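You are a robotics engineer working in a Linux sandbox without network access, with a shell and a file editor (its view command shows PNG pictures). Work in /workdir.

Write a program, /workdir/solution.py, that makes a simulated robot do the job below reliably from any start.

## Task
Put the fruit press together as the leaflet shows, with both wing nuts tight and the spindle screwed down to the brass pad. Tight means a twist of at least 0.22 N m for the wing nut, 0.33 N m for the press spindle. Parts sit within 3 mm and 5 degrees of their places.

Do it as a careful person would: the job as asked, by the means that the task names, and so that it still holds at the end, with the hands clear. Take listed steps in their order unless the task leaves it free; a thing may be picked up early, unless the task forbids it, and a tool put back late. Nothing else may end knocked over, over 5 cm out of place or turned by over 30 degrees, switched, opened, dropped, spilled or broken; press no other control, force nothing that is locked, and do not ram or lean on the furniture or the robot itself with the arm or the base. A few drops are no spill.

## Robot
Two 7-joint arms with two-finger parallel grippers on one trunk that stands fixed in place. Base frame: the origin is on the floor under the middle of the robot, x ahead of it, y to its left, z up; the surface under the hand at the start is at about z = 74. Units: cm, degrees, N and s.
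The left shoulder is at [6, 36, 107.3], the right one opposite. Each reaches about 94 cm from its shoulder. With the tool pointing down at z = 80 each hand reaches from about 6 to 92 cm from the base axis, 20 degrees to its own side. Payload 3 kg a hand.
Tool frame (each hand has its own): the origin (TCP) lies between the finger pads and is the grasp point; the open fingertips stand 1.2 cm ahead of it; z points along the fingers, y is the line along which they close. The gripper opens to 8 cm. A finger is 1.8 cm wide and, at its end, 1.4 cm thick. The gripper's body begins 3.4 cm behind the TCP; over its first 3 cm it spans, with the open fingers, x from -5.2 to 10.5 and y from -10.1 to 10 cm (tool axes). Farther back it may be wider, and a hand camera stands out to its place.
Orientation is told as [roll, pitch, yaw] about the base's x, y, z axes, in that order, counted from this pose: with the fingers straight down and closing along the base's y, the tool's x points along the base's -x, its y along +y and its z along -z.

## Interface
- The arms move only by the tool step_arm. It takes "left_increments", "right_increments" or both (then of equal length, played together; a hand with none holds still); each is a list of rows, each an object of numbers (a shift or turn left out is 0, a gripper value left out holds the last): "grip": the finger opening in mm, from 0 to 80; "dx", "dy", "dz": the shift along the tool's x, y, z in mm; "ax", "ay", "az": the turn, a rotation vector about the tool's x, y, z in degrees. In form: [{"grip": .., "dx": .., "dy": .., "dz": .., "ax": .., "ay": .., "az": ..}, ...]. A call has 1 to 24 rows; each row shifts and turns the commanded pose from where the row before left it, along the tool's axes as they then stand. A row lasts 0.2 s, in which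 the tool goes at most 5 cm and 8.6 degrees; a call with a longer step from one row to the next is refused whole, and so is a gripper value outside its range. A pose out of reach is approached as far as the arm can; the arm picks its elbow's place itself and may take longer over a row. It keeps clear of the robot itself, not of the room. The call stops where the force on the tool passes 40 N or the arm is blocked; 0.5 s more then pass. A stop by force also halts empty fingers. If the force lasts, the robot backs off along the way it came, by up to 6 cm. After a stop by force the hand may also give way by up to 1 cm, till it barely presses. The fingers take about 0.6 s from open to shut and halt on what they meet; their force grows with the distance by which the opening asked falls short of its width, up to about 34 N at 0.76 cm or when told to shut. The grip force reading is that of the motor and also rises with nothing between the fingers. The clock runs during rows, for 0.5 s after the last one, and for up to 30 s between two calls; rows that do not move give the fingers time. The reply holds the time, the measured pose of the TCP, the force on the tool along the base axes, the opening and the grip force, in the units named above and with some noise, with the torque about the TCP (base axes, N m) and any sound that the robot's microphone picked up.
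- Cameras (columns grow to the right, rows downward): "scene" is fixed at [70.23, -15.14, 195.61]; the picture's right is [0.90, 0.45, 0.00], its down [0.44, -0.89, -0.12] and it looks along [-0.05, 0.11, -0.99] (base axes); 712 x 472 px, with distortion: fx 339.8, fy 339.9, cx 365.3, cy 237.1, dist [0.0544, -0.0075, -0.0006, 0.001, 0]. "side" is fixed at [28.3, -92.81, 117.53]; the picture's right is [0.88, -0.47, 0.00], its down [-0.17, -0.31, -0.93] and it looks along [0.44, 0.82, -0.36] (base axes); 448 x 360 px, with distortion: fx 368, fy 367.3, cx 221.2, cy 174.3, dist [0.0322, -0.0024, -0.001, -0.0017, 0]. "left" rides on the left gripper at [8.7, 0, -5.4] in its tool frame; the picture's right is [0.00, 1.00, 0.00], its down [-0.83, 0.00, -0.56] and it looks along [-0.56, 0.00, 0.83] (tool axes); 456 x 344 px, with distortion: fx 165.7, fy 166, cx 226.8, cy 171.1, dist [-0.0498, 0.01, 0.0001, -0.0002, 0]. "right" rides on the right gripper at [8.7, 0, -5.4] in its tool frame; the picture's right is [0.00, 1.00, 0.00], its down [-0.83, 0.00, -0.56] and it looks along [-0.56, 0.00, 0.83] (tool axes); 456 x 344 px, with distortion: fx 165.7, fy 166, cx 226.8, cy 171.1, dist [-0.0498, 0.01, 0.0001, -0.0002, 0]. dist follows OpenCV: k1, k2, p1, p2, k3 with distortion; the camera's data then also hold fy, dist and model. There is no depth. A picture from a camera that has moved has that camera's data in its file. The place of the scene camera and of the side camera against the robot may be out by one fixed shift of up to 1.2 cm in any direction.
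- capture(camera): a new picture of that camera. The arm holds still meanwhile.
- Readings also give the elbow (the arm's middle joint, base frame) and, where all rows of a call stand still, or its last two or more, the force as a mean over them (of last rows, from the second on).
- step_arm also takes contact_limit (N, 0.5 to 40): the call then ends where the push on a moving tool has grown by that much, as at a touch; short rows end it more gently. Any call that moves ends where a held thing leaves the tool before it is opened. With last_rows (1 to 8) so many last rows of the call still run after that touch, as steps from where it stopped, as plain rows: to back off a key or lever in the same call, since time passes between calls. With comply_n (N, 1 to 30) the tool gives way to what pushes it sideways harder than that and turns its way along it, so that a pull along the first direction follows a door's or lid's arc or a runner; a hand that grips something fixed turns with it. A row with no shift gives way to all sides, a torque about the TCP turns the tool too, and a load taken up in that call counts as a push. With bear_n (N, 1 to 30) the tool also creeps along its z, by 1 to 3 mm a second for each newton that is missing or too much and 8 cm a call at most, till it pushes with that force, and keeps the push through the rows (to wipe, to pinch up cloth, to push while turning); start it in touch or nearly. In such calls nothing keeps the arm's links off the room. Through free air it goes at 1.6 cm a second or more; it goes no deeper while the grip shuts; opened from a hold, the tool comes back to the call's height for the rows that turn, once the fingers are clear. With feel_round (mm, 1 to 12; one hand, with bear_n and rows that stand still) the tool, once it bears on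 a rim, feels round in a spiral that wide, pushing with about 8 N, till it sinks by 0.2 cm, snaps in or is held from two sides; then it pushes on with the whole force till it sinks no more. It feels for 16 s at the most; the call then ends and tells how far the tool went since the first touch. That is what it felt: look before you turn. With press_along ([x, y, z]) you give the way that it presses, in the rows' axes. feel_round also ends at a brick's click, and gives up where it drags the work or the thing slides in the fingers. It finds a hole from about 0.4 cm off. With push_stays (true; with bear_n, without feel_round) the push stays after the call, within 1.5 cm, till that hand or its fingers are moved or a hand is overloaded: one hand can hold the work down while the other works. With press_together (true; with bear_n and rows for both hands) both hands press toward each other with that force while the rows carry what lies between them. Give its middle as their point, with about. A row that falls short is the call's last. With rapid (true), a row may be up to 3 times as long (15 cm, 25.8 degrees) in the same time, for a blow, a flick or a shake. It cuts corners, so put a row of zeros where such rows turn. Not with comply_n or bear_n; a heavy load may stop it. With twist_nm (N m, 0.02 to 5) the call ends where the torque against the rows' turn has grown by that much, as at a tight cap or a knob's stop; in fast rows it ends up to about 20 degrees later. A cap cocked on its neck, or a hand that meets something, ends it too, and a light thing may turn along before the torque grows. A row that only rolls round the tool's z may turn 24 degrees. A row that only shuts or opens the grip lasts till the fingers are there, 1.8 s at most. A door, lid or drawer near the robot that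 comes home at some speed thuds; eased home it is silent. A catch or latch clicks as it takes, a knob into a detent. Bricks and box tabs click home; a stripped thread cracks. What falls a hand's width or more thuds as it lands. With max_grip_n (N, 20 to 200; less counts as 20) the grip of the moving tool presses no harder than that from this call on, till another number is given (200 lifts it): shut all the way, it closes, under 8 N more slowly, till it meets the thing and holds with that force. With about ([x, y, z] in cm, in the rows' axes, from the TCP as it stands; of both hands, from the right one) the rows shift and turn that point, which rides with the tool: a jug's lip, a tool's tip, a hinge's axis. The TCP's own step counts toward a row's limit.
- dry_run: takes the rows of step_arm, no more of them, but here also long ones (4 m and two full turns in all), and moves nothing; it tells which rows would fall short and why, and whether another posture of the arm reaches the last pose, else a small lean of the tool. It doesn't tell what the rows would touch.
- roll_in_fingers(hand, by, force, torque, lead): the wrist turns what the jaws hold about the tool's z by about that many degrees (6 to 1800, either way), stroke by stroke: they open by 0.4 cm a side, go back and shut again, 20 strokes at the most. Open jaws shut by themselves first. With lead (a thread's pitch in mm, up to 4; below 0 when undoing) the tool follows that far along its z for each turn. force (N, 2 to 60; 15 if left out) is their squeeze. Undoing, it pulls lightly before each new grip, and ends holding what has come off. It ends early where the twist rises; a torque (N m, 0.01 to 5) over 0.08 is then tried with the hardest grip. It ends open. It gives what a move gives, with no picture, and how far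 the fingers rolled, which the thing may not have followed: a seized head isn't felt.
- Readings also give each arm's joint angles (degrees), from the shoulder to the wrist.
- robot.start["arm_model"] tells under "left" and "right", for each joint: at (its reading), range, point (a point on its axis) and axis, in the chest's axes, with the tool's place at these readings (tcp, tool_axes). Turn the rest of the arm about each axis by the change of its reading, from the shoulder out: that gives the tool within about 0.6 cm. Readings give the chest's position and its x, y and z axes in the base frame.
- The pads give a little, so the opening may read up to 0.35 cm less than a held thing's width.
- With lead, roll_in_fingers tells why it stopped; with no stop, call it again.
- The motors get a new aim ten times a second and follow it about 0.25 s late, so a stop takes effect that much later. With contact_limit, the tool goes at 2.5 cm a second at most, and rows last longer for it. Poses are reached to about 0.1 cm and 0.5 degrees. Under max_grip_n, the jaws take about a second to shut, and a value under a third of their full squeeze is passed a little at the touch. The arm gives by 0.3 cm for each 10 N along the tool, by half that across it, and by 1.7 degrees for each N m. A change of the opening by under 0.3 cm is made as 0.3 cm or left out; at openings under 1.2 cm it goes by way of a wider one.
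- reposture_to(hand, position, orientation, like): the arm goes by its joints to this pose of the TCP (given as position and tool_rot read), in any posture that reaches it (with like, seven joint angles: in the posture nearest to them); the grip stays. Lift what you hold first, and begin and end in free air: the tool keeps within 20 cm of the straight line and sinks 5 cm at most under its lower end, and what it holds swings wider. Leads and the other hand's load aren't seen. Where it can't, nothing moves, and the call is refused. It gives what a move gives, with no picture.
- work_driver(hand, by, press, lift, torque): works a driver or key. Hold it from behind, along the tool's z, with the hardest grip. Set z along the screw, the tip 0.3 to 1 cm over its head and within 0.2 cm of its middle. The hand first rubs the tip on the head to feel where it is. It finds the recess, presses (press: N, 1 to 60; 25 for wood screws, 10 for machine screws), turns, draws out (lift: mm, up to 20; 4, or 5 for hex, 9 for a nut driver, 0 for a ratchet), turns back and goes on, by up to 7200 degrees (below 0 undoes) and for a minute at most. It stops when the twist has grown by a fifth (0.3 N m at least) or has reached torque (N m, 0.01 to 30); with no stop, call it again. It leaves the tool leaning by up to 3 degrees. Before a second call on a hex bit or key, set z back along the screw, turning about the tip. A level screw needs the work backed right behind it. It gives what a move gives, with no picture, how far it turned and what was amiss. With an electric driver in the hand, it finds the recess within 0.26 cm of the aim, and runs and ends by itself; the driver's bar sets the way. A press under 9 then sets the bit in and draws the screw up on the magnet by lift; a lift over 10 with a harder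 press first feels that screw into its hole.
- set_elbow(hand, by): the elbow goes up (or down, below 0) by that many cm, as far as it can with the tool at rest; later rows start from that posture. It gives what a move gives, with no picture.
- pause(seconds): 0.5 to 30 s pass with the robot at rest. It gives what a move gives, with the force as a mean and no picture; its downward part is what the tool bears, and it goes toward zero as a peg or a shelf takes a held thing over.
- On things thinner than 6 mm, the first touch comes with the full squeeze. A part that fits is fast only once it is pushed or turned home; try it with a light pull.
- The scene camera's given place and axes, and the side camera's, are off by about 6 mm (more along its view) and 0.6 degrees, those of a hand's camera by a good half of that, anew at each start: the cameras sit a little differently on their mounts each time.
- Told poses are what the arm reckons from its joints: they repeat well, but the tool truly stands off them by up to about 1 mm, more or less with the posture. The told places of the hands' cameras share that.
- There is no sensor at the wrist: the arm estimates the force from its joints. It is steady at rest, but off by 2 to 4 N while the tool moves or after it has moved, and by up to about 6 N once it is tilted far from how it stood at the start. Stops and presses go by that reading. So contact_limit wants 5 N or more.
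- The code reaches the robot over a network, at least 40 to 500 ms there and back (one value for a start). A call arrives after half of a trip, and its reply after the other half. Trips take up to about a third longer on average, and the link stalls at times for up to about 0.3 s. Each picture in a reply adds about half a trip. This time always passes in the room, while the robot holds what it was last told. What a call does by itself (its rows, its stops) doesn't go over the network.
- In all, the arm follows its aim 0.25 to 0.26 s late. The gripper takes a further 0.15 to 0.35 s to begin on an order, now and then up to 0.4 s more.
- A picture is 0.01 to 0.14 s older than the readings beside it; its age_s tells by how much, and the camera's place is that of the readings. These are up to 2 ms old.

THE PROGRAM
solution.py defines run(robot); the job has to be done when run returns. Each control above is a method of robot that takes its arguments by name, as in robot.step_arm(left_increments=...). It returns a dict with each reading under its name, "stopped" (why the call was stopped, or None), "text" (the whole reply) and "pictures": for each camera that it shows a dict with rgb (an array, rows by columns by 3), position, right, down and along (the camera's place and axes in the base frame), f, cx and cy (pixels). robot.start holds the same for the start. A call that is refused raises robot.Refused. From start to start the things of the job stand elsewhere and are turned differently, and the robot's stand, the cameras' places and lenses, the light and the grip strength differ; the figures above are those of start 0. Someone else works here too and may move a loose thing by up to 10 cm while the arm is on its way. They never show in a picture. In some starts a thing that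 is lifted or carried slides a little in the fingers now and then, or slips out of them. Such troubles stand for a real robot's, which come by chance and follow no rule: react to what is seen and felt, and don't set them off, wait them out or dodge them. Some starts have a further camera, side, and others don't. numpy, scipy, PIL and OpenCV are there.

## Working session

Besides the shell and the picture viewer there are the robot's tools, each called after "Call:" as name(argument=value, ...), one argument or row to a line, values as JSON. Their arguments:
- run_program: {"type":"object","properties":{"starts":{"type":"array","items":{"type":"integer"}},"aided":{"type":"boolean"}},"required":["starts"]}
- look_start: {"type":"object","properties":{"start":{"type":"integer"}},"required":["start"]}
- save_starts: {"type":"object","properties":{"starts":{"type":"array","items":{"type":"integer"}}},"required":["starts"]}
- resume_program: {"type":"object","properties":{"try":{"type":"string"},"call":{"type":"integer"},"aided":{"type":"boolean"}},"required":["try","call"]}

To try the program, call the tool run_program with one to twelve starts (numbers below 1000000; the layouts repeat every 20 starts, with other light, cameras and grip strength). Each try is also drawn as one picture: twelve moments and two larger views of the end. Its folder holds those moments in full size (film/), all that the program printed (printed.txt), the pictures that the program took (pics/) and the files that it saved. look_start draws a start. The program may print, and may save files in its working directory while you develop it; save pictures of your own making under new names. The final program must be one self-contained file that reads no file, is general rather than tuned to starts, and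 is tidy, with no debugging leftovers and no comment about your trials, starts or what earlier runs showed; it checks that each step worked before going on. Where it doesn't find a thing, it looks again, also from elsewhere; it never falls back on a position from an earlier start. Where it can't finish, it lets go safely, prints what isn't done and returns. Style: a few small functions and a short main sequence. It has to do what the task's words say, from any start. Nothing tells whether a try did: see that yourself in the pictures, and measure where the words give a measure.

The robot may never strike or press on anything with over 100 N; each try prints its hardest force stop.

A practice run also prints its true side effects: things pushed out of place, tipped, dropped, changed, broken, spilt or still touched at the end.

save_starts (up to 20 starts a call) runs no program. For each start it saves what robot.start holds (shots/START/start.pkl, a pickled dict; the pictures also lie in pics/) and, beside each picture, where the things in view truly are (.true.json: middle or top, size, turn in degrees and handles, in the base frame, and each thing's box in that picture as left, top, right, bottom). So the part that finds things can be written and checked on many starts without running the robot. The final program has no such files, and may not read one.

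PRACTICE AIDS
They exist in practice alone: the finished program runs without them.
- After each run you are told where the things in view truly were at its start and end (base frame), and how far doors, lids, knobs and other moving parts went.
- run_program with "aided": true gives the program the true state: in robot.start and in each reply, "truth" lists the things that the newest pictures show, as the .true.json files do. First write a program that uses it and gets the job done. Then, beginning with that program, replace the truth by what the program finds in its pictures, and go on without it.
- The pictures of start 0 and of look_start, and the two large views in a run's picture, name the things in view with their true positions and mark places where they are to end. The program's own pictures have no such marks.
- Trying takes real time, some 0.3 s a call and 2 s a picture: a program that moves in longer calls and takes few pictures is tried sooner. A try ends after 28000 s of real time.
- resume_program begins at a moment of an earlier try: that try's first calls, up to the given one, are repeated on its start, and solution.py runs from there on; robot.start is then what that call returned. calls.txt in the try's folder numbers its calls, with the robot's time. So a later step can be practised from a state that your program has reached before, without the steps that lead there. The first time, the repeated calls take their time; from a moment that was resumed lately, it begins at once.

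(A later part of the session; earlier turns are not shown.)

```bash
cd /workdir && ls && wc -l src/*.py && cat build.sh && cat src/a_geom.py
```

```text
__pycache__
build.sh
pics
runs
shots
solution.py
src
start0
tmp
  261 src/a_geom.py
  124 src/b_view.py
  106 src/b_wplan.py
  114 src/c_arm.py
  168 src/d_bench.py
   38 src/dev.py
  184 src/e_hands.py
  995 total
#!/bin/bash
# usage: build.sh exp.py
cd /workdir; cat src/[a-f]_*.py src/dev.py "$@" > solution.py; python3 -m py_compile solution.py
import copy
import functools
import heapq
import itertools

import cv2
import numpy as np
from scipy.ndimage import map_coordinates
from scipy.spatial import cKDTree
from scipy.spatial.transform import Rotation


# ---------------------------------------------------------------- poses (cm, degrees)

def frame(at=(0, 0, 0), yaw=0.0, pitch=0.0, roll=0.0):
    pose = np.eye(4)
    pose[:3, :3] = Rotation.from_euler("xyz", [roll, pitch, yaw], degrees=True).as_matrix()
    pose[:3, 3] = at
    return pose


def shift(x=0.0, y=0.0, z=0.0):
    pose = np.eye(4)
    pose[:3, 3] = x, y, z
    return pose


def nudge(six):
    """The pose that a shift and a rotation vector describe."""
    pose = shift(*six[:3])
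    pose[:3, :3] = cv2.Rodrigues(np.radians(np.array(six[3:6], float)))[0]
    return pose


def up(pose, height):
    return shift(z=height) @ pose


def offset(a, b):
    """Shift and rotation vector from pose a to pose b, in the axes of a."""
    step = inv(a) @ b
    return np.r_[step[:3, 3], Rotation.from_matrix(step[:3, :3]).as_rotvec(degrees=True)]


def carry(pose, points):
    return np.asarray(points, float) @ pose[:3, :3].T + pose[:3, 3]


def heading(pose):
    return np.degrees(np.arctan2(pose[1, 0], pose[0, 0]))


def lean(pose):
    return np.degrees(np.arccos(np.clip(pose[2, 2], -1, 1)))


def level(pose):
    return frame(pose[:3, 3], heading(pose))


def apart(a, b):
    return norm(a[:3, 3] - b[:3, 3])


def wrap(angle, period=360.0):
    return (angle + period / 2) % period - period / 2


def polar(radius, angle, z=0.0):
    return np.array([radius * np.cos(np.radians(angle)), radius * np.sin(np.radians(angle)), z])


inv, norm = np.linalg.inv, np.linalg.norm
DOWN = np.diag([-1.0, 1.0, -1.0, 1.0])


def tool(at, yaw=0.0, pitch=0.0):
    """A hand that points down; a positive pitch raises its camera."""
    return frame(at, yaw, pitch) @ DOWN


# ---------------------------------------------------------------- solids

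def line(a, b, gap=0.3):
    """Points and directions along a straight edge, clear of its ends."""
    length = norm(np.subtract(b, a))
    trim = min(0.25, 0.3 * length) / length
    along = np.linspace(trim, 1 - trim, max(3, int(length / gap)))[:, None]
    return np.hstack([a + along * np.subtract(b, a), np.subtract(b, a) / length + 0 * along])


def circle(radius, at=(0, 0, 0), gap=0.3):
    angle = np.linspace(0, 2 * np.pi, max(20, int(2 * np.pi * radius / gap)), endpoint=False)
    c, s = np.cos(angle), np.sin(angle)
    return np.c_[at + radius * np.c_[c, s, 0 * c], -s, c, 0 * c]


def rectangle(x, y, pose):
    corners = carry(pose, np.array([(-1, -1, 0), (1, -1, 0), (1, 1, 0), (-1, 1, 0)]) * [x / 2, y / 2, 0])
    return np.vstack([line(corners[k - 1], corners[k]) for k in range(4)])


def slab(start, way, half):
    """Where rays enter and leave the layers between -half and half."""
    way = np.where(abs(way) < 1e-9, 1e-9, way)
    a, b = (-half - start) / way, (half - start) / way
    return np.minimum(a, b), np.maximum(a, b)


def outside(excess):
    return norm(np.maximum(excess, 0), axis=1) + np.minimum(excess.max(1), 0)


class Box:
    def __init__(self, x, y, z, pose=np.eye(4)):
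        spans = np.sort(np.array([s if np.ndim(s) else (-s / 2, s / 2) for s in (x, y, z)], float))
        self.pose = pose @ shift(*spans.mean(1))
        self.back = inv(self.pose)
        self.half = np.diff(spans)[:, 0] / 2

    def skin(self):
        axes = [np.linspace(-h, h, 2 + int(2 * h / 0.9)) for h in self.half]
        grid = np.stack(np.meshgrid(*axes), -1).reshape(-1, 3)
        return grid[(abs(grid) > self.half - 1e-6).any(1)]

    def distance(self, points):
        return outside(abs(points) - self.half)

    def hides(self, points, eye, grow):
        enter, leave = slab(points, eye - points, self.half + grow)
        return np.maximum(enter.max(1), 0) < np.minimum(leave.min(1), 1)

    def outline(self, eye):
        edges = [np.zeros((0, 6))]
        for k, a, b in itertools.product(range(3), (-1, 1), (-1, 1)):
            i, j = (k + 1) % 3, (k + 2) % 3
            if (a * eye[i] > self.half[i]) != (b * eye[j] > self.half[j]):
                ends = np.tile(self.half, (2, 1))
                ends[:, i], ends[:, j], ends[0, k] = a * self.half[i], b * self.half[j], -self.half[k]
                edges.append(line(*ends))
        return np.vstack(edges)


class Tube:
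    def __init__(self, radius, z, bore=0.0, pose=np.eye(4)):
        self.pose = pose @ shift(z=np.mean(z))
        self.back = inv(self.pose)
        self.radius, self.bore, self.half = radius, bore, (z[1] - z[0]) / 2

    def skin(self):
        levels = np.linspace(-self.half, self.half, 2 + int(2 * self.half / 0.9))
        return np.vstack([circle(r, (0, 0, z), 0.9)[:, :3] for z in levels for r in {self.radius, self.bore or self.radius}])

    def distance(self, points):
        r = norm(points[:, :2], axis=1)
        radial = np.maximum(r - self.radius, self.bore - r) if self.bore else r - self.radius
        return outside(np.c_[radial, abs(points[:, 2]) - self.half])

    def hides(self, points, eye, grow):
        way = eye - points
        a = (way[:, :2] ** 2).sum(1) + 1e-12
        middle = -(points[:, :2] * way[:, :2]).sum(1) / a
        miss = ((points[:, :2] + middle[:, None] * way[:, :2]) ** 2).sum(1)
        outer, inner = (np.sqrt(np.maximum(max(r, 0) ** 2 - miss, 0) / a) for r in (self.radius + grow, self.bore - grow))
        enter, leave = slab(points[:, 2], way[:, 2], self.half + grow)
        enter, leave = np.maximum(np.maximum(enter, 0), middle - outer), np.minimum(np.minimum(leave, 1), middle + outer)
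        return (enter < leave) & ~((enter > middle - inner) & (leave < middle + inner))

    def outline(self, eye):
        edges = [np.zeros((0, 6))]
        for end, (radius, side) in itertools.product((-1, 1), ((self.radius, 1), (self.bore, -1))):
            if radius:
                rim = circle(radius, (0, 0, end * self.half))
                wall_seen = side * ((eye - rim[:, :3])[:, :2] * rim[:, :2]).sum(1) > 0
                edges.append(rim[wall_seen != (end * eye[2] > self.half)])
        if norm(eye[:2]) > self.radius:
            for side in (-1, 1):
                angle = np.degrees(np.arctan2(eye[1], eye[0]) + side * np.arccos(self.radius / norm(eye[:2])))
                edges.append(line(polar(self.radius, angle, -self.half), polar(self.radius, angle, self.half)))
        return np.vstack(edges)


class Shape:
    """Solids, and the rims of the dark holes in their upper faces."""

    def __init__(self, solids, holes=(), drawn=None):
        self.solids, self.drawn = solids, solids[:drawn]
        self.holes = np.vstack([np.zeros((0, 6)), *holes])
        self.skin = np.vstack([carry(s.pose, s.skin()) for s in solids])
        self.low, self.high = self.skin.min(0), self.skin.max(0)

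    def distance(self, points):
        return np.min([s.distance(carry(s.back, points)) for s in self.solids], axis=0)

    def hides(self, points, eye, grow):
        return np.any([s.hides(carry(s.back, points), carry(s.back, eye), grow) for s in self.solids], axis=0)

    def edges(self, eye):
        """The edges seen from an eye: rows of point, direction and a flag for the rim of a hole."""
        facing = eye[2] - self.holes[:, 2] > 0.15 * norm(eye - self.holes[:, :3], axis=1)
        rows = [np.c_[self.holes, np.ones(len(self.holes))][facing]]
        for solid in self.drawn:
            edge = solid.outline(carry(solid.back, eye))
            rows.append(np.c_[carry(solid.pose, edge[:, :3]), edge[:, 3:] @ solid.pose[:3, :3].T, np.zeros(len(edge))])
        rows = np.vstack(rows)
        return rows[~self.hides(rows[:, :3], eye, -0.02)]


def joined(parts):
    """One shape from several (shape, pose) pairs."""
    solids, holes = [], []
    for shape, pose in parts:
        holes.append(np.c_[carry(pose, shape.holes[:, :3]), shape.holes[:, 3:] @ pose[:3, :3].T])
        for solid in map(copy.copy, shape.drawn):
            solid.pose, solid.back = pose @ solid.pose, inv(pose @ solid.pose)
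            solids.append(solid)
    return Shape(solids, holes)


# ---------------------------------------------------------------- the parts, each with its origin under its middle

TABLE = 74.0
ROD, FLOOR, SHOULDER, ROD_TOP = 9.2, 3.0, 15.2, 17.8
RODS = [shift(x=side * ROD) for side in (1, -1)]
SOCKETS = [frame(polar(6.0, angle, 0.4), angle - 90) for angle in range(15, 360, 30)]
SLOTS = [shift(4.6 * (k - 2.5), row, 0.6) for row in (3, -3) for k in range(6)]
ACROSS = frame(roll=90)

PAN = Shape([Tube(11.97, (2.5, 4.38), 11.5)]
            + [Tube(0.7, (FLOOR + 3, SHOULDER), pose=rod) for rod in RODS]
            + [Tube(0.4, (SHOULDER, ROD_TOP), pose=rod) for rod in RODS]
            + [Tube(0.7, (FLOOR, FLOOR + 3), pose=rod) for rod in RODS] + [Tube(11.5, (2.4, FLOOR))], drawn=5)
POSTS = Shape(PAN.solids[1:5])
TIPS = Shape([Tube(0.76, (SHOULDER - 0.11, SHOULDER - 0.1), pose=rod) for rod in RODS] + PAN.solids[3:5], drawn=2)
RING = Shape([Tube(7.24, (0, 2.0), 5.08)] + [Tube(1.4, (0, 0.8), 0.8, rod) for rod in RODS],
             [rectangle(2.48, 1.08, socket @ shift(z=1.6)) for socket in SOCKETS])
RACK = Shape([Box(27.9, 10.0, (0, 2.6))])
STAVE = Shape([Box(2.4, 1.0, (0, 10.0))])
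HOOP = Shape([Tube(7.14, (0, 1.43), 5.05)])
RAM = Shape([Tube(4.81, (0, 1.78)), Tube(1.9, (1.8, 10.8))], [circle(1.24, (0, 0, 10.8), 0.2)])
PAD = Shape([Tube(1.19, (0, 1.58))])
BAR = Shape([Box(22.0, 3.2, (0, 1.6))],
            [circle(0.7, (0, 0, 1.6), 0.15)] + [circle(0.47, (side * ROD, 0, 1.6)) for side in (1, -1)])
NUT = Shape([Tube(0.9, (0, 1.2))] + [Box((side * 0.9, side * 2.0), 0.4, (0.3, 2.05)) for side in (1, -1)],
            [circle(0.41, (0, 0, 1.2))], drawn=0)
BLOCK = Shape([Box(6.0, 6.0, (0, 3.6))], [circle(0.8, (0, 0, 3.6), 0.15)])
SPINDLE = Shape([Tube(0.72, (-4.93, 4.93), pose=shift(z=7.55) @ ACROSS), Tube(1.19, (6.5, 8.57)), Tube(0.66, (0.6, 6.5)),
                 Tube(0.5, (0, 0.6))])
LYING = frame((7.52, 0, 0.59), pitch=-84.8)
LEAFLET = Shape([Box((0, 1), 42, (0, 30.6), frame(pitch=28)), Box((0, 16), 42, (0, 0.5))])

PALM = Shape([Box(4.4, 20.4, (-7, -3.4)), Box(6.4, 20.4, (-11.5, -7)), Box((-5.2, -2), 3.2, (-8.6, -4.2)),
              Box((7.8, 11.3), 2.8, (-8.2, -4.2)), Box((2, 8), 1.2, (-9.5, -6.5)), Tube(4.5, (-22, -11.5)),
              Box((-2, 7), (-9, 0), (-16, -11.5))])


@functools.lru_cache
def fingers(opening):
    layers = ((1.8, 0, 1.4, -0.7, 1.2), (2.1, 0.6, 2.2, -1.9, -0.7), (2.1, 0.6, 2.7, -3.5, -1.9))
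    return Shape([Box(width, (side * (opening / 2 + inner), side * (opening / 2 + outer)), (back, front))
                  for side in (1, -1) for width, inner, outer, back, front in layers])
```

```bash
cd /workdir && cat src/b_view.py src/b_wplan.py
```

```text
# ---------------------------------------------------------------- pictures

MOUNT = np.array([[0, -0.8273, -0.5618, 8.65], [1, 0, 0, 0], [0, -0.5618, 0.8273, -5.35], [0, 0, 0, 1.0]])


class View:
    """One picture, with the camera that took it."""

    def __init__(self, picture, arm=None):
        self.arm, self.told = arm, np.eye(4)
        axes = np.array([picture[key] for key in ("right", "down", "along")], float).T
        self.told[:3, :3], self.told[:3, 3] = Rotation.from_matrix(axes).as_matrix(), picture["position"]
        self.focal = np.array([picture["f"], picture.get("fy", picture["f"])])
        self.centre = np.array([picture["cx"], picture["cy"]])
        self.dist = np.array(picture.get("dist", np.zeros(5)), float)
        self.rgb = np.asarray(picture["rgb"], np.float32)
        self.soft = cv2.GaussianBlur(self.rgb, (0, 0), 0.5)
        self.light = cv2.GaussianBlur((self.rgb / 255) ** 2.2, (0, 0), 0.5)
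        self.hand = arm.pose.copy() if arm else None
        self.jaws = fingers(arm.opening) if arm else None

    @property
    def camera(self):
        return self.told @ self.arm.skew if self.arm else self.told

    def pixels(self, points, camera=None):
        seen = carry(inv(self.camera if camera is None else camera), points)
        x, y = (seen[:, :2] / np.maximum(seen[:, 2:], 0.5)).T
        r, (k1, k2, p1, p2, k3) = np.minimum(x * x + y * y, 4.0), self.dist
        gain = 1 + r * (k1 + r * (k2 + r * k3))
        bent = np.c_[x * gain + 2 * p1 * x * y + p2 * (r + 2 * x * x), y * gain + p1 * (r + 2 * y * y) + 2 * p2 * x * y]
        return bent * self.focal + self.centre

    def shows(self, points, others=()):
        """Which points lie in the picture, behind neither the hand nor the other (shape, pose) pairs."""
        eye, pixels = self.camera[:3, 3], self.pixels(points)
        shown = ((pixels > 4) & (pixels < np.array(self.rgb.shape[1::-1]) - 5)).all(1)
        shown &= carry(inv(self.camera), points)[:, 2] > 1
        if self.arm:
            way = carry(inv(self.hand), points) - carry(inv(self.hand), eye)
            shown &= way[:, 2] > -0.36 * way[:, 0]
            others = [*others, (self.jaws, self.hand)]
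        for shape, pose in others:
            shown &= ~shape.hides(carry(inv(pose), points), carry(inv(pose), eye), 0.15)
        return shown

    def profiles(self, image, pixels, normals, steps):
        side = np.c_[-normals[:, 1], normals[:, 0]]
        spots = (pixels[:, None, None] + steps[:, None, None] * normals[:, None, None]
                 + np.array([-0.8, 0, 0.8])[:, None] * side[:, None, None])
        return np.stack([map_coordinates(image[..., k], [spots[..., 1], spots[..., 0]], order=1, mode="nearest").mean(2)
                         for k in range(3)], -1)

    def snap(self, pixels, normals, dark, reach):
        """How far along its normal each point's nearest clear edge lies, and how strong it is."""
        steps = np.arange(-reach - 1.25, reach + 1.3, 0.25)
        profile = self.profiles(self.soft, pixels, normals, steps)
        change = profile[:, 6:] - profile[:, :-6]
        bright = (profile[:, 6:] + profile[:, :-6]).mean(2) / 2
        slope = np.where(dark[:, None], change.sum(2) / np.sqrt(3), norm(change, axis=2)) * np.sqrt(100 / (bright + 20))
        peak = (slope[:, 1:-1] >= slope[:, :-2]) & (slope[:, 1:-1] >= slope[:, 2:])
        score = np.where(peak, slope[:, 1:-1] * np.exp(-0.5 * (steps[4:-4] / reach) ** 2), 0)
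        found = steps[4:-4][score.argmax(1)]
        steps = np.arange(-1.75, 1.8, 0.25)
        profile = self.profiles(self.light, pixels + found[:, None] * normals, normals, steps)
        slope = (np.diff(profile, axis=1) * (profile[:, -4] - profile[:, 3])[:, None]).sum(2)
        slope = np.maximum(slope - 0.3 * slope.max(1, keepdims=True), 0) + 1e-12
        return found + slope @ (steps[1:] - 0.125) / slope.sum(1), score.max(1)

    def match(self, shape, pose, reach, others):
        """The shape's visible edge points, their normals in the picture, and where and how clearly they show."""
        edges = shape.edges(carry(inv(pose), self.camera[:3, 3]))
        edges = edges[self.shows(carry(pose, edges[:, :3]), others)]
        pixels = self.pixels(carry(pose, edges[:, :3]))
        along = self.pixels(carry(pose, edges[:, :3] + 0.01 * edges[:, 3:6])) - pixels
        normals = np.c_[-along[:, 1], along[:, 0]] / norm(along, axis=1)[:, None]
        found, strength = self.snap(pixels, normals, edges[:, 6] > 0, reach)
        weight = np.clip((strength - 6) / 20, 0, 1) * np.where(edges[:, 6] > 0, 1.5, 1.0)
        return edges[:, :3], normals, pixels + found[:, None] * normals, weight


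def solve(misfit, weight, start, spread, tolerance):
    """Robust Gauss-Newton steps, with the unknowns drawn toward zero within their spread."""
    x, free = start.copy(), np.flatnonzero(spread)
    error = misfit(x)
    slope = np.stack([(misfit(x + 1e-3 * np.eye(len(x))[k]) - error) / 1e-3 for k in free], 1)
    for widen in (3, 2, 1, 1, 1):
        now = error + slope @ (x - start)[free]
        trust = weight / (1 + (now / (tolerance * widen)) ** 2) / (2.5 * tolerance) ** 2
        stiffness = slope.T * trust @ slope + np.diag(spread[free] ** -2.0)
        x[free] -= np.linalg.solve(stiffness, slope.T @ (trust * now) + x[free] / spread[free] ** 2)
    return x


STANDING = (1.5, 1.5, 0.04, 0, 0, 10)
SKEW = (0.4, 0.4, 0.4, 0.5, 0.5, 0.5)


def fit(shape, guess, views, spread=STANDING, reach=5, others=(), calibrate=False, pivot=None):
    """The pose at which the shape's edges meet those in the views, and the share of them that does.
    The spread counts in the axes of the pivot. With calibrate, the camera's error on its mount is found as well."""
    arm, x = views[0].arm, np.zeros(12)
    pivot = guess if pivot is None else pivot
    rest = inv(pivot) @ guess
    spread = np.r_[spread, np.multiply(SKEW, calibrate)].astype(float)
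    if calibrate:
        x[6:] = offset(np.eye(4), arm.skew)
    for radius in [*np.geomspace(reach, 1.5, 2 + int(reach / 1.3)), 1.5]:
        matches = [view.match(shape, pivot @ nudge(x) @ rest, radius, others) for view in views]
        weight = np.concatenate([match[3] for match in matches])
        if (weight > 0).sum() < 8:
            return guess, 0.0

        def misfit(x):
            pose, skew = pivot @ nudge(x) @ rest, nudge(x[6:])
            return np.concatenate([((view.pixels(carry(pose, points), view.told @ skew if calibrate else None) - found) * normals).sum(1)
                                   for view, (points, normals, found, _) in zip(views, matches)])

        x = solve(misfit, weight, x, spread, max(0.25, radius / 5))
        if calibrate:
            arm.skew = nudge(x[6:])
    return pivot @ nudge(x) @ rest, np.mean((abs(misfit(x)) < 0.8) & (weight > 0.1))


# ---------------------------------------------------------------- finding things by their colours

CELL = 1 / 3


def ramp(value, low, high):
    return np.clip((value - low) / (high - low), 0, 1)


def table_colour(view):
    grid = np.mgrid[25:105:1.5, -65:65:1.5, TABLE:TABLE + 1].reshape(3, -1).T
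    u, v = view.pixels(grid[view.shows(grid)]).astype(int).T
    colours = np.vstack([view.soft[v, u], view.soft[-8, ::40]])
    grey = colours[(np.ptp(colours, axis=1) < 0.2 * colours.max(1)) & (colours.max(1) > 90)]
    return np.median(grey if len(grey) else colours, axis=0)


def tones(rgb, table):
    """How much each cell looks like each of the materials."""
    r, g, b = np.moveaxis(np.log((rgb + 8) / (table + 8)), -1, 0).astype(np.float32)
    red, brass = ramp(r - 2 * g + b, 0.2, 0.45), ramp(g - b - 1.6 * (r - g), 0.1, 0.28)
    wood = ramp(g - b, 0.05, 0.12) * ramp(r - g, 0.03, 0.08) * (1 - red) * (1 - brass)
    tinted = np.maximum(np.maximum(red, brass), wood)
    around = cv2.medianBlur(np.clip(160 + 100 * g, 0, 255).astype(np.uint8), 19) / np.float32(100) - 1.6
    odd = ramp(abs(g - around), 0.05, 0.25)
    return dict(red=red, brass=brass, wood=wood, tinted=tinted, steel=odd * (1 - tinted),
                pale=np.maximum(wood * ramp(r, -0.2, 0), ramp(r, 0.1, 0.25) * ramp(r - b, 0.03, 0.1) * (1 - red)),
                hole=ramp(cv2.morphologyEx(g, cv2.MORPH_BLACKHAT, cv2.getStructuringElement(cv2.MORPH_ELLIPSE, (5, 5))), 0.05, 0.5),
                dark=ramp(-r, 0.35, 0.65) * (1 - ramp(r - g, 0.12, 0.25)),
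                bare=(1 - odd) * (1 - tinted) * (1 - ramp(abs(g + 0.05), 0.25, 0.45)) * (1 - ramp(g - r, 0.05, 0.12)))


class Plan:
    """What several views show of a stretch of the table, as seen from straight above at any height."""

    def __init__(self, views, middle, half):
        self.views, self.layers = [(view, table_colour(view)) for view in views], {}
        self.corner = np.subtract(middle[:2], half)
        self.count = (2 * np.broadcast_to(half, 2)).astype(int)

    def layer(self, z):
        if z not in self.layers:
            grid = np.mgrid[:self.count[0], :self.count[1], :1].reshape(3, -1).T + np.r_[self.corner + CELL, TABLE + z]
            sums, total = {}, 1e-6
            for view, table in self.views:
                way = view.camera[:3, 3] - grid
                weight = view.shows(grid) * np.maximum(way[:, 2], 0) ** 2 / norm(way, axis=1) ** 4 * 1e3
                maps = np.c_[view.pixels(grid), weight].reshape(*self.count, 3).astype(np.float32)
                maps[..., 2] = cv2.erode(maps[..., 2], np.ones((2, 2)))
                u, v, weight = cv2.split(cv2.resize(maps, None, fx=3, fy=3))
                for name, tone in tones(cv2.remap(view.soft, u, v, cv2.INTER_LINEAR, borderMode=cv2.BORDER_REPLICATE), table).items():
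                    sums[name] = sums.get(name, 0) + weight * tone
                total = total + weight
            self.layers[z] = {name: value / total for name, value in sums.items()}
        return self.layers[z]

    def score(self, marks, yaw):
        total = 0
        for tone, z, weight, points in marks:
            cells = np.round(carry(frame(yaw=yaw), points[:, :3])[:, :2] / CELL).astype(int)
            size = abs(cells).max()
            kernel = np.zeros((2 * size + 1,) * 2, np.float32)
            np.add.at(kernel, tuple((cells + size).T), weight / len(cells))
            total = total + cv2.filter2D(self.layer(z)[tone], -1, kernel, borderType=cv2.BORDER_CONSTANT)
        return total

    def best(self, marks, yaws, avoid=()):
        """The place on the table where the marks fit best, clear of the points to avoid, and its score."""
        scores = np.array([self.score(marks, yaw) for yaw in yaws])
        cells = np.moveaxis(np.indices(scores.shape[1:]), 0, -1) * CELL + self.corner
        if len(avoid):
            scores[:, cKDTree(np.array(avoid)[:, :2]).query(cells, distance_upper_bound=2)[0] < 1.2] = -1
        k, i, j = np.unravel_index(scores.argmax(), scores.shape)
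        return frame((*cells[i, j], TABLE), yaws[k]), scores.max()


def rounds(*radii, at=(0, 0, 0)):
    return np.vstack([circle(radius, at, 0.7) for radius in radii])


def frames(*sizes):
    return np.vstack([rectangle(x, y, np.eye(4)) for x, y in sizes])


EYES = np.vstack([rounds(1.1, at=rod[:3, 3]) for rod in RODS])
FIGURES = [(2.7, y, 0) for y in (-11.8, 3.4, 15.3)]
MARKS = {
    "leaflet": [("tinted", 5, 0.4, rounds(0.7, 1.6, at=at)) for at in FIGURES] + [("tinted", 5, -0.5, rounds(5, at=at)) for at in FIGURES],
    "pan": [("red", 3.6, 1, rounds(3, 7, 10, 11.3)), ("red", 3.6, -1, rounds(13.2))],
    "ring": [("dark", 1.6, 0.7, rounds(5.6, 6.7)), ("dark", 0.8, 0.3, EYES), ("dark", 1.6, -1, rounds(2, 3.5, 11.8))],
    "rack": [("wood", 2.6, 1, frames((26.5, 8.6), (24, 2))), ("wood", 2.6, -0.6, frames((31, 12.5)))],
    "hoop": [("red", 1.6, 1, rounds(5.7, 6.5)), ("red", 1.6, -1, rounds(2, 4, 8.2))],
    "ram": [("wood", 1.6, 0.8, rounds(2.5, 4.2)), ("wood", 10.8, 0.2, rounds(1.5)), ("wood", 1.6, -0.8, rounds(6, 7)),
            ("dark", 3.6, -0.3, rounds(0.3))],
    "pad": [("brass", 1.6, 1, rounds(0.3, 0.7)), ("tinted", 0.8, -1, rounds(2.2, 2.8))],
    "bar": [("red", 1.6, 1, frames((21, 2.2))), ("red", 1.6, -1, frames((24, 5.4)))],
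    "block": [("pale", 3.6, 0.7, frames((4.8, 4.8), (3.4, 3.4))), ("pale", 3.6, -0.4, rounds(0.3)), ("bare", 1.6, 0.3, frames((9, 9))),
              ("pale", 3.6, -0.3, frames((7.6, 7.6))), ("bare", 3.6, -0.4, rounds(0.3))],
    "spindle": [("dark", 1.6, 0.7, frames((0.6, 8.6))), ("steel", 0.8, 0.3, line((2, 0, 0), (7, 0, 0))),
                ("dark", 1.6, -0.7, frames((4.4, 12))), ("steel", 0.8, -0.3, line((-3, 0, 0), (-7, 0, 0)))],
    "nut": [("steel", 1.2, 0.3, rounds(0.7)), ("steel", 1.6, 0.2, line((-2, 0, 0), (2, 0, 0))), ("hole", 1.2, 0.4, rounds(0.1)),
            ("hole", 1.2, -0.4, rounds(0.8)), ("bare", 1.2, 0.3, rounds(2.7, 3.3)), ("tinted", 1.2, -1, rounds(0.7, 1.6)),
            ("steel", 1.2, -0.6, rounds(2.7, 3.3)), ("dark", 1.2, -0.6, rounds(2.7))],
}
```

```bash
cd /workdir && cat src/c_arm.py src/d_bench.py
```

```text
# ---------------------------------------------------------------- the arms

class Setback(Exception):
    """A step did not go as planned."""


class Arm:
    def __init__(self, robot, side):
        self.robot, self.side, self.skew = robot, side, np.eye(4)
        self.sign = 1 if side == "left" else -1
        self.shoulder = np.add(robot.start["chest position"], (6, 36 * self.sign, 0))
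        self.read(robot.start)
        self.aim, self.settled = self.pose.copy(), 1
        self.load, self.held, self.busy = None, None, True

    def read(self, reply):
        self.reply = reply
        roll, pitch, yaw = reply[self.side + "_tool_rot"]
        self.pose = frame(reply[self.side + "_position"], yaw, pitch, roll) @ DOWN
        self.opening = reply[self.side + "_opening"]
        self.force = np.array(reply[self.side + "_ft_force"], float)
        self.torque = np.array(reply[self.side + "_torque"], float)

    def send(self, rows, **options):
        """Plays rows and keeps track of the commanded pose. Tells why they stopped, or None."""
        for first in range(0, len(rows), 24):
            batch = rows[first:first + 24]
            self.read(self.robot.step_arm(**{self.side + "_increments": batch}, **options))
            for row in batch:
                six = np.array([row.get(key, 0.0) for key in ("dx", "dy", "dz", "ax", "ay", "az")])
                self.aim = self.aim @ nudge(six / [10, 10, 10, 1, 1, 1])
            miss = offset(self.aim, self.pose)
            if self.reply["stopped"] or {"bear_n", "comply_n"} & set(options) or norm(miss[:3]) > 1.5 or norm(miss[3:]) > 5:
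                self.aim, self.settled = self.pose.copy(), 1
            if self.reply["stopped"]:
                return self.reply["stopped"]
        return None

    def rows(self, poses):
        rows, last = [], self.aim
        for pose in poses:
            six = offset(last, pose) * [10, 10, 10, 1, 1, 1]
            rows.append(dict(zip(("dx", "dy", "dz", "ax", "ay", "az"), map(float, six))))
            last = pose
        return rows

    def azimuth(self, pose):
        way = pose[:3, 3] - self.shoulder
        return np.degrees(np.arctan2(way[1], way[0]))

    def angles(self, pose):
        """Roll, pitch and yaw, with the yaw in the turn that the wrist can take."""
        angles = Rotation.from_matrix((pose @ DOWN)[:3, :3]).as_euler("xyz", degrees=True)
        middle = self.azimuth(pose) - 45 * self.sign
        return np.r_[angles[:2], middle + wrap(angles[2] - middle)]

    def stretch(self, pose):
        """How far the wrist has to be from the shoulder, less what the arm can span."""
        way = carry(inv(pose), self.shoulder) + (0, 0, 20.7)
        return np.hypot(norm(way[:2]) - 8.8, way[2]) - 71.9

    def twist(self, pose):
        """How far the wrist is turned from the middle of its range."""
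        return wrap(self.angles(pose)[2] - self.azimuth(pose) + 45 * self.sign)

    def within_reach(self, pose):
        while self.stretch(pose) > -2.5 and norm(pose[:2, 3] - self.shoulder[:2]) > 30:
            pose = shift(*polar(-0.5, self.azimuth(pose))) @ pose
        return pose

    def reaches(self, poses):
        """Asks the robot whether the hand could pass through these poses."""
        steps = [step for a, b in zip((self.aim, *poses), poses) for step in self.path(a, b)[::-12][::-1]]
        try:
            reply = self.robot.dry_run(**{self.side + "_increments": self.rows(steps[-24:])})
        except self.robot.Refused:
            return True
        if any("would fall short" in key for key in reply): print("dry", reply["text"][:300])  # dev
        return not any("would fall short" in key for key in reply)

    def path(self, start, end, pace=4.0):
        """Poses along a straight line, eased at both ends."""
        a, b = self.angles(start), self.angles(end)
        if norm(offset(start, end)[3:]) < 25:
            b = a + wrap(b - a)
        count = max(norm(end[:3, 3] - start[:3, 3]) / pace, abs(b - a).sum() / 8.3)
        weights = np.ones(1) if count < 0.5 else np.r_[0.5, np.ones(max(0, int(np.ceil(count)) - 1)), 0.5]
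        return [frame(start[:3, 3] + s * (end[:3, 3] - start[:3, 3]), *(a + s * (b - a))[::-1]) @ DOWN
                for s in np.cumsum(weights) / weights.sum()]

    def move(self, *poses, pace=4.0, grip=None, **options):
        steps = [step for a, b in zip((self.aim, *poses), poses) for step in self.path(a, b, pace)]
        rows = self.rows(steps)
        if grip is not None:
            rows[0]["grip"] = float(10 * grip)
        return self.send(rows, **options)

    def go(self, *poses, pace=4.0, grip=None):
        """A move through free air."""
        stopped = self.move(*poses, pace=pace, grip=grip)
        miss = offset(poses[-1], self.pose)
        if stopped or norm(miss[:3]) > 0.6 or norm(miss[3:]) > 2.5:
            raise Setback(f"the {self.side} hand did not arrive ({stopped or 'out of reach'})")
        self.settled = min(self.settled + 1, 8)
        self.aim = self.aim @ nudge(offset(self.aim, self.pose) / self.settled)

    def grip(self, opening, **options):
        self.send([{"grip": float(10 * opening)}], **options)

    def look(self):
        self.send([{}])
        return View(self.robot.capture(camera=self.side)["pictures"][self.side], self)


# ---------------------------------------------------------------- the bench and what is on it

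class Thing:
    def __init__(self, name, shape, period=0, rest=np.eye(4)):
        self.name, self.shape, self.period, self.rest = name, shape, period, rest
        self.marks, self.base, self.local, self.height = MARKS.get(name), None, None, TABLE + rest[2, 3]

    @property
    def pose(self):
        return self.base.pose @ self.local if self.base else self.local

    def put(self, pose, base=None):
        self.base, self.local = base, inv(base.pose) @ pose if base else pose


def gaps(bodies, obstacles, limit=1.5):
    """The gaps under the limit between any of the bodies and any of the obstacles."""
    found = [limit]
    for (a, a_pose), (b, b_pose) in itertools.product(bodies, obstacles):
        gap = limit
        for shape, points in ((a, carry(inv(a_pose) @ b_pose, b.skin)), (b, carry(inv(b_pose) @ a_pose, a.skin))):
            near = points[((points > shape.low - limit) & (points < shape.high + limit)).all(1)]
            if not len(near):
                break
            gap = min(gap, shape.distance(near).min())
        found.append(gap)
    return np.array(found)


class Bench:
    def __init__(self, robot):
        self.left, self.right = Arm(robot, "left"), Arm(robot, "right")
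        self.pan, self.ring, self.rack = Thing("pan", PAN, 180), Thing("ring", RING, 180), Thing("rack", RACK, 180)
        self.hoop, self.ram, self.pad = Thing("hoop", HOOP), Thing("ram", RAM), Thing("pad", PAD)
        self.bar, self.block = Thing("bar", BAR, 180), Thing("block", BLOCK, 90)
        self.spindle, self.leaflet = Thing("spindle", SPINDLE, 360, LYING), Thing("leaflet", LEAFLET)
        self.nuts = [Thing("nut", NUT, 180) for _ in RODS]
        self.staves = [Thing("stave", STAVE) for _ in SLOTS]
        self.things = [self.pan, self.ring, self.rack, self.hoop, self.bar, self.ram, self.pad, self.spindle, self.block,
                       self.leaflet, *self.nuts, *self.staves]

    def others(self, *but):
        return [(thing.shape, thing.pose) for thing in self.things if thing.local is not None and thing not in but]

    def near(self, pose, *but):
        return [(shape, place) for shape, place in self.others(*but) if apart(place, pose) < 24 and shape is not LEAFLET]

    # -------- moving about

    def headroom(self, arm, poses, margin):
        """How far these poses have to be raised for the hand and its load to pass over everything."""
        tops = np.full((160, 240), TABLE, np.float32)

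        def cells(points):
            return tuple(np.clip(points[:, :2] + (0, 120), 0, (159, 239)).astype(int).T)

        for shape, pose in self.others(arm.load):
            points = carry(pose, shape.skin)
            np.maximum.at(tops, cells(points), points[:, 2])
        tops = cv2.dilate(tops, np.ones((5, 5)))
        body = [PALM.skin, fingers(arm.opening).skin] + ([carry(arm.held, arm.load.shape.skin)] if arm.load else [])
        points = np.vstack([carry(pose, np.vstack(body)) for pose in poses])
        return max(0.0, (tops[cells(points)] + margin - points[:, 2]).max())

    def route(self, arm, start, end):
        height = max(start[2, 3], end[2, 3])
        ends = [up(pose, height - pose[2, 3]) for pose in (start, end)]
        lift = self.headroom(arm, [ends[0], *arm.path(*ends, pace=2.5)], 1.5)
        return [up(pose, lift) for pose in ends]

    def call(self, arm):
        """Takes the other arm out of the way."""
        other = self.right if arm is self.left else self.left
        if other.busy:
            self.park(other)
        arm.busy = True

    def cross(self, arm, end, grip=None):
        """Goes up, and over everything to above a pose."""
        self.call(arm)
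        arm.go(*self.route(arm, arm.aim, end), grip=grip, pace=3 if arm.load else 4.5)

    def travel(self, arm, end, grip=None):
        self.cross(arm, end, grip)
        if apart(arm.aim, end) > 0.2:
            arm.go(end, pace=2.5)

    def park(self, arm):
        home = tool((34, 46 * arm.sign, TABLE + 31))
        arm.busy = False
        arm.go(*self.route(arm, arm.aim, home), home)

    def view(self, arm, at, distance, yaw, pitch):
        """Takes a picture of a point; the yaw counts from the way that the arm reaches out."""
        pose = tool(at, arm.azimuth(shift(*at)) + yaw, pitch)
        camera = pose @ MOUNT
        pose = arm.within_reach(shift(*(at - camera[:3, 3] - distance * camera[:3, 2])) @ pose)
        self.travel(arm, arm.within_reach(up(pose, self.headroom(arm, [pose], 2.0))))
        return arm.look()

    # -------- finding things

    def overview(self, arm, spots):
        views = []
        for x, y, pitch in spots:
            self.travel(arm, arm.within_reach(tool((x, y, TABLE + 31), 0, pitch)), grip=8)
            views.append(arm.look())
        return views

    def spot(self, thing, plan, avoid=()):
        """Sets a thing's place from a plan, clear of the other things. Tells whether it was found."""
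        covered = [carry(pose, shape.skin) for shape, pose in self.others(thing, *self.riders(thing))]
        if thing in self.nuts and self.leaflet.local is not None:
            covered.append(carry(self.leaflet.pose, np.mgrid[-1:40, -28:28, :1].reshape(3, -1).T))
        yaws = range(-40, 41, 5) if thing is self.leaflet else [0] if thing is self.pan else range(0, thing.period or 1, 5)
        pose, score = plan.best(thing.marks, yaws, np.vstack([np.zeros((0, 3)), *covered, *avoid]))
        print("spot", thing.name, six(pose), round(score, 2))  # dev
        if score > 0.5:
            thing.put(pose @ thing.rest)
        return score > 0.5

    def riders(self, thing):
        return [other for other in self.things if other.base and (other.base is thing or other.base.base is thing)]

    def turn_pan(self, views):
        """Finds the way that the rods stand, which the pan's colour does not show."""
        def clearness(pose):
            return np.concatenate([view.match(POSTS, pose, 2, ())[3] for view in views]).mean()

        self.pan.put(max((frame(self.pan.pose[:3, 3], yaw) for yaw in range(-180, 0, 4)), key=clearness))

    def survey(self):
        views = []
        for wander in (0, 6, -6):
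            views += self.overview(self.right, [(x + wander, y + wander, pitch) for x, y, pitch in SURVEY])
            views += self.overview(self.left, [(x + wander, wander - y, pitch) for x, y, pitch in SURVEY[:3]])
            plan = Plan(views, (64, 0), (44, 70))
            missing = [thing.name for thing in self.things[:9] if not self.spot(thing, plan)]
            if not missing:
                break
        else:
            raise Setback("not found: " + ", ".join(missing))
        self.spot(self.leaflet, Plan(views, self.pan.pose[:2, 3] + (30, 0), (22, 45)))
        for nut in self.nuts:
            self.spot(nut, plan)
        for stave, slot in zip(self.staves, SLOTS):
            stave.base, stave.local = self.rack, slot
        self.turn_pan(views)
        for thing in (self.pan, self.rack):
            thing.put(fit(self.whole(thing), thing.pose, views, reach=4)[0])

    def whole(self, thing, *but):
        """The shape of a thing with all that it carries."""
        parts = [thing] + [rider for rider in self.riders(thing) if rider not in but]
        return joined([(part.shape, inv(thing.pose) @ part.pose) for part in parts]) if len(parts) > 1 else thing.shape

    def calibrate(self, arm, thing):
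        """Finds how the camera sits on its mount, from views all round a thing."""
        at = carry(thing.pose, (0, 0, 2))
        views = [self.view(arm, at, *spec) for spec in ((19, 0, 30), (15, 70 * arm.sign, 0), (14, 0, -15), (15, -100 * arm.sign, 0))]
        pose, support = fit(thing.shape, thing.pose, views, reach=8, others=self.near(thing.pose, thing), calibrate=True)
        print("calibrate", six(pose), support, offset(np.eye(4), arm.skew))  # dev
        thing.put(pose)


SURVEY = [(52, -44, 20), (72, -42, 12), (70, -12, 12), (52, -12, 20)]
```

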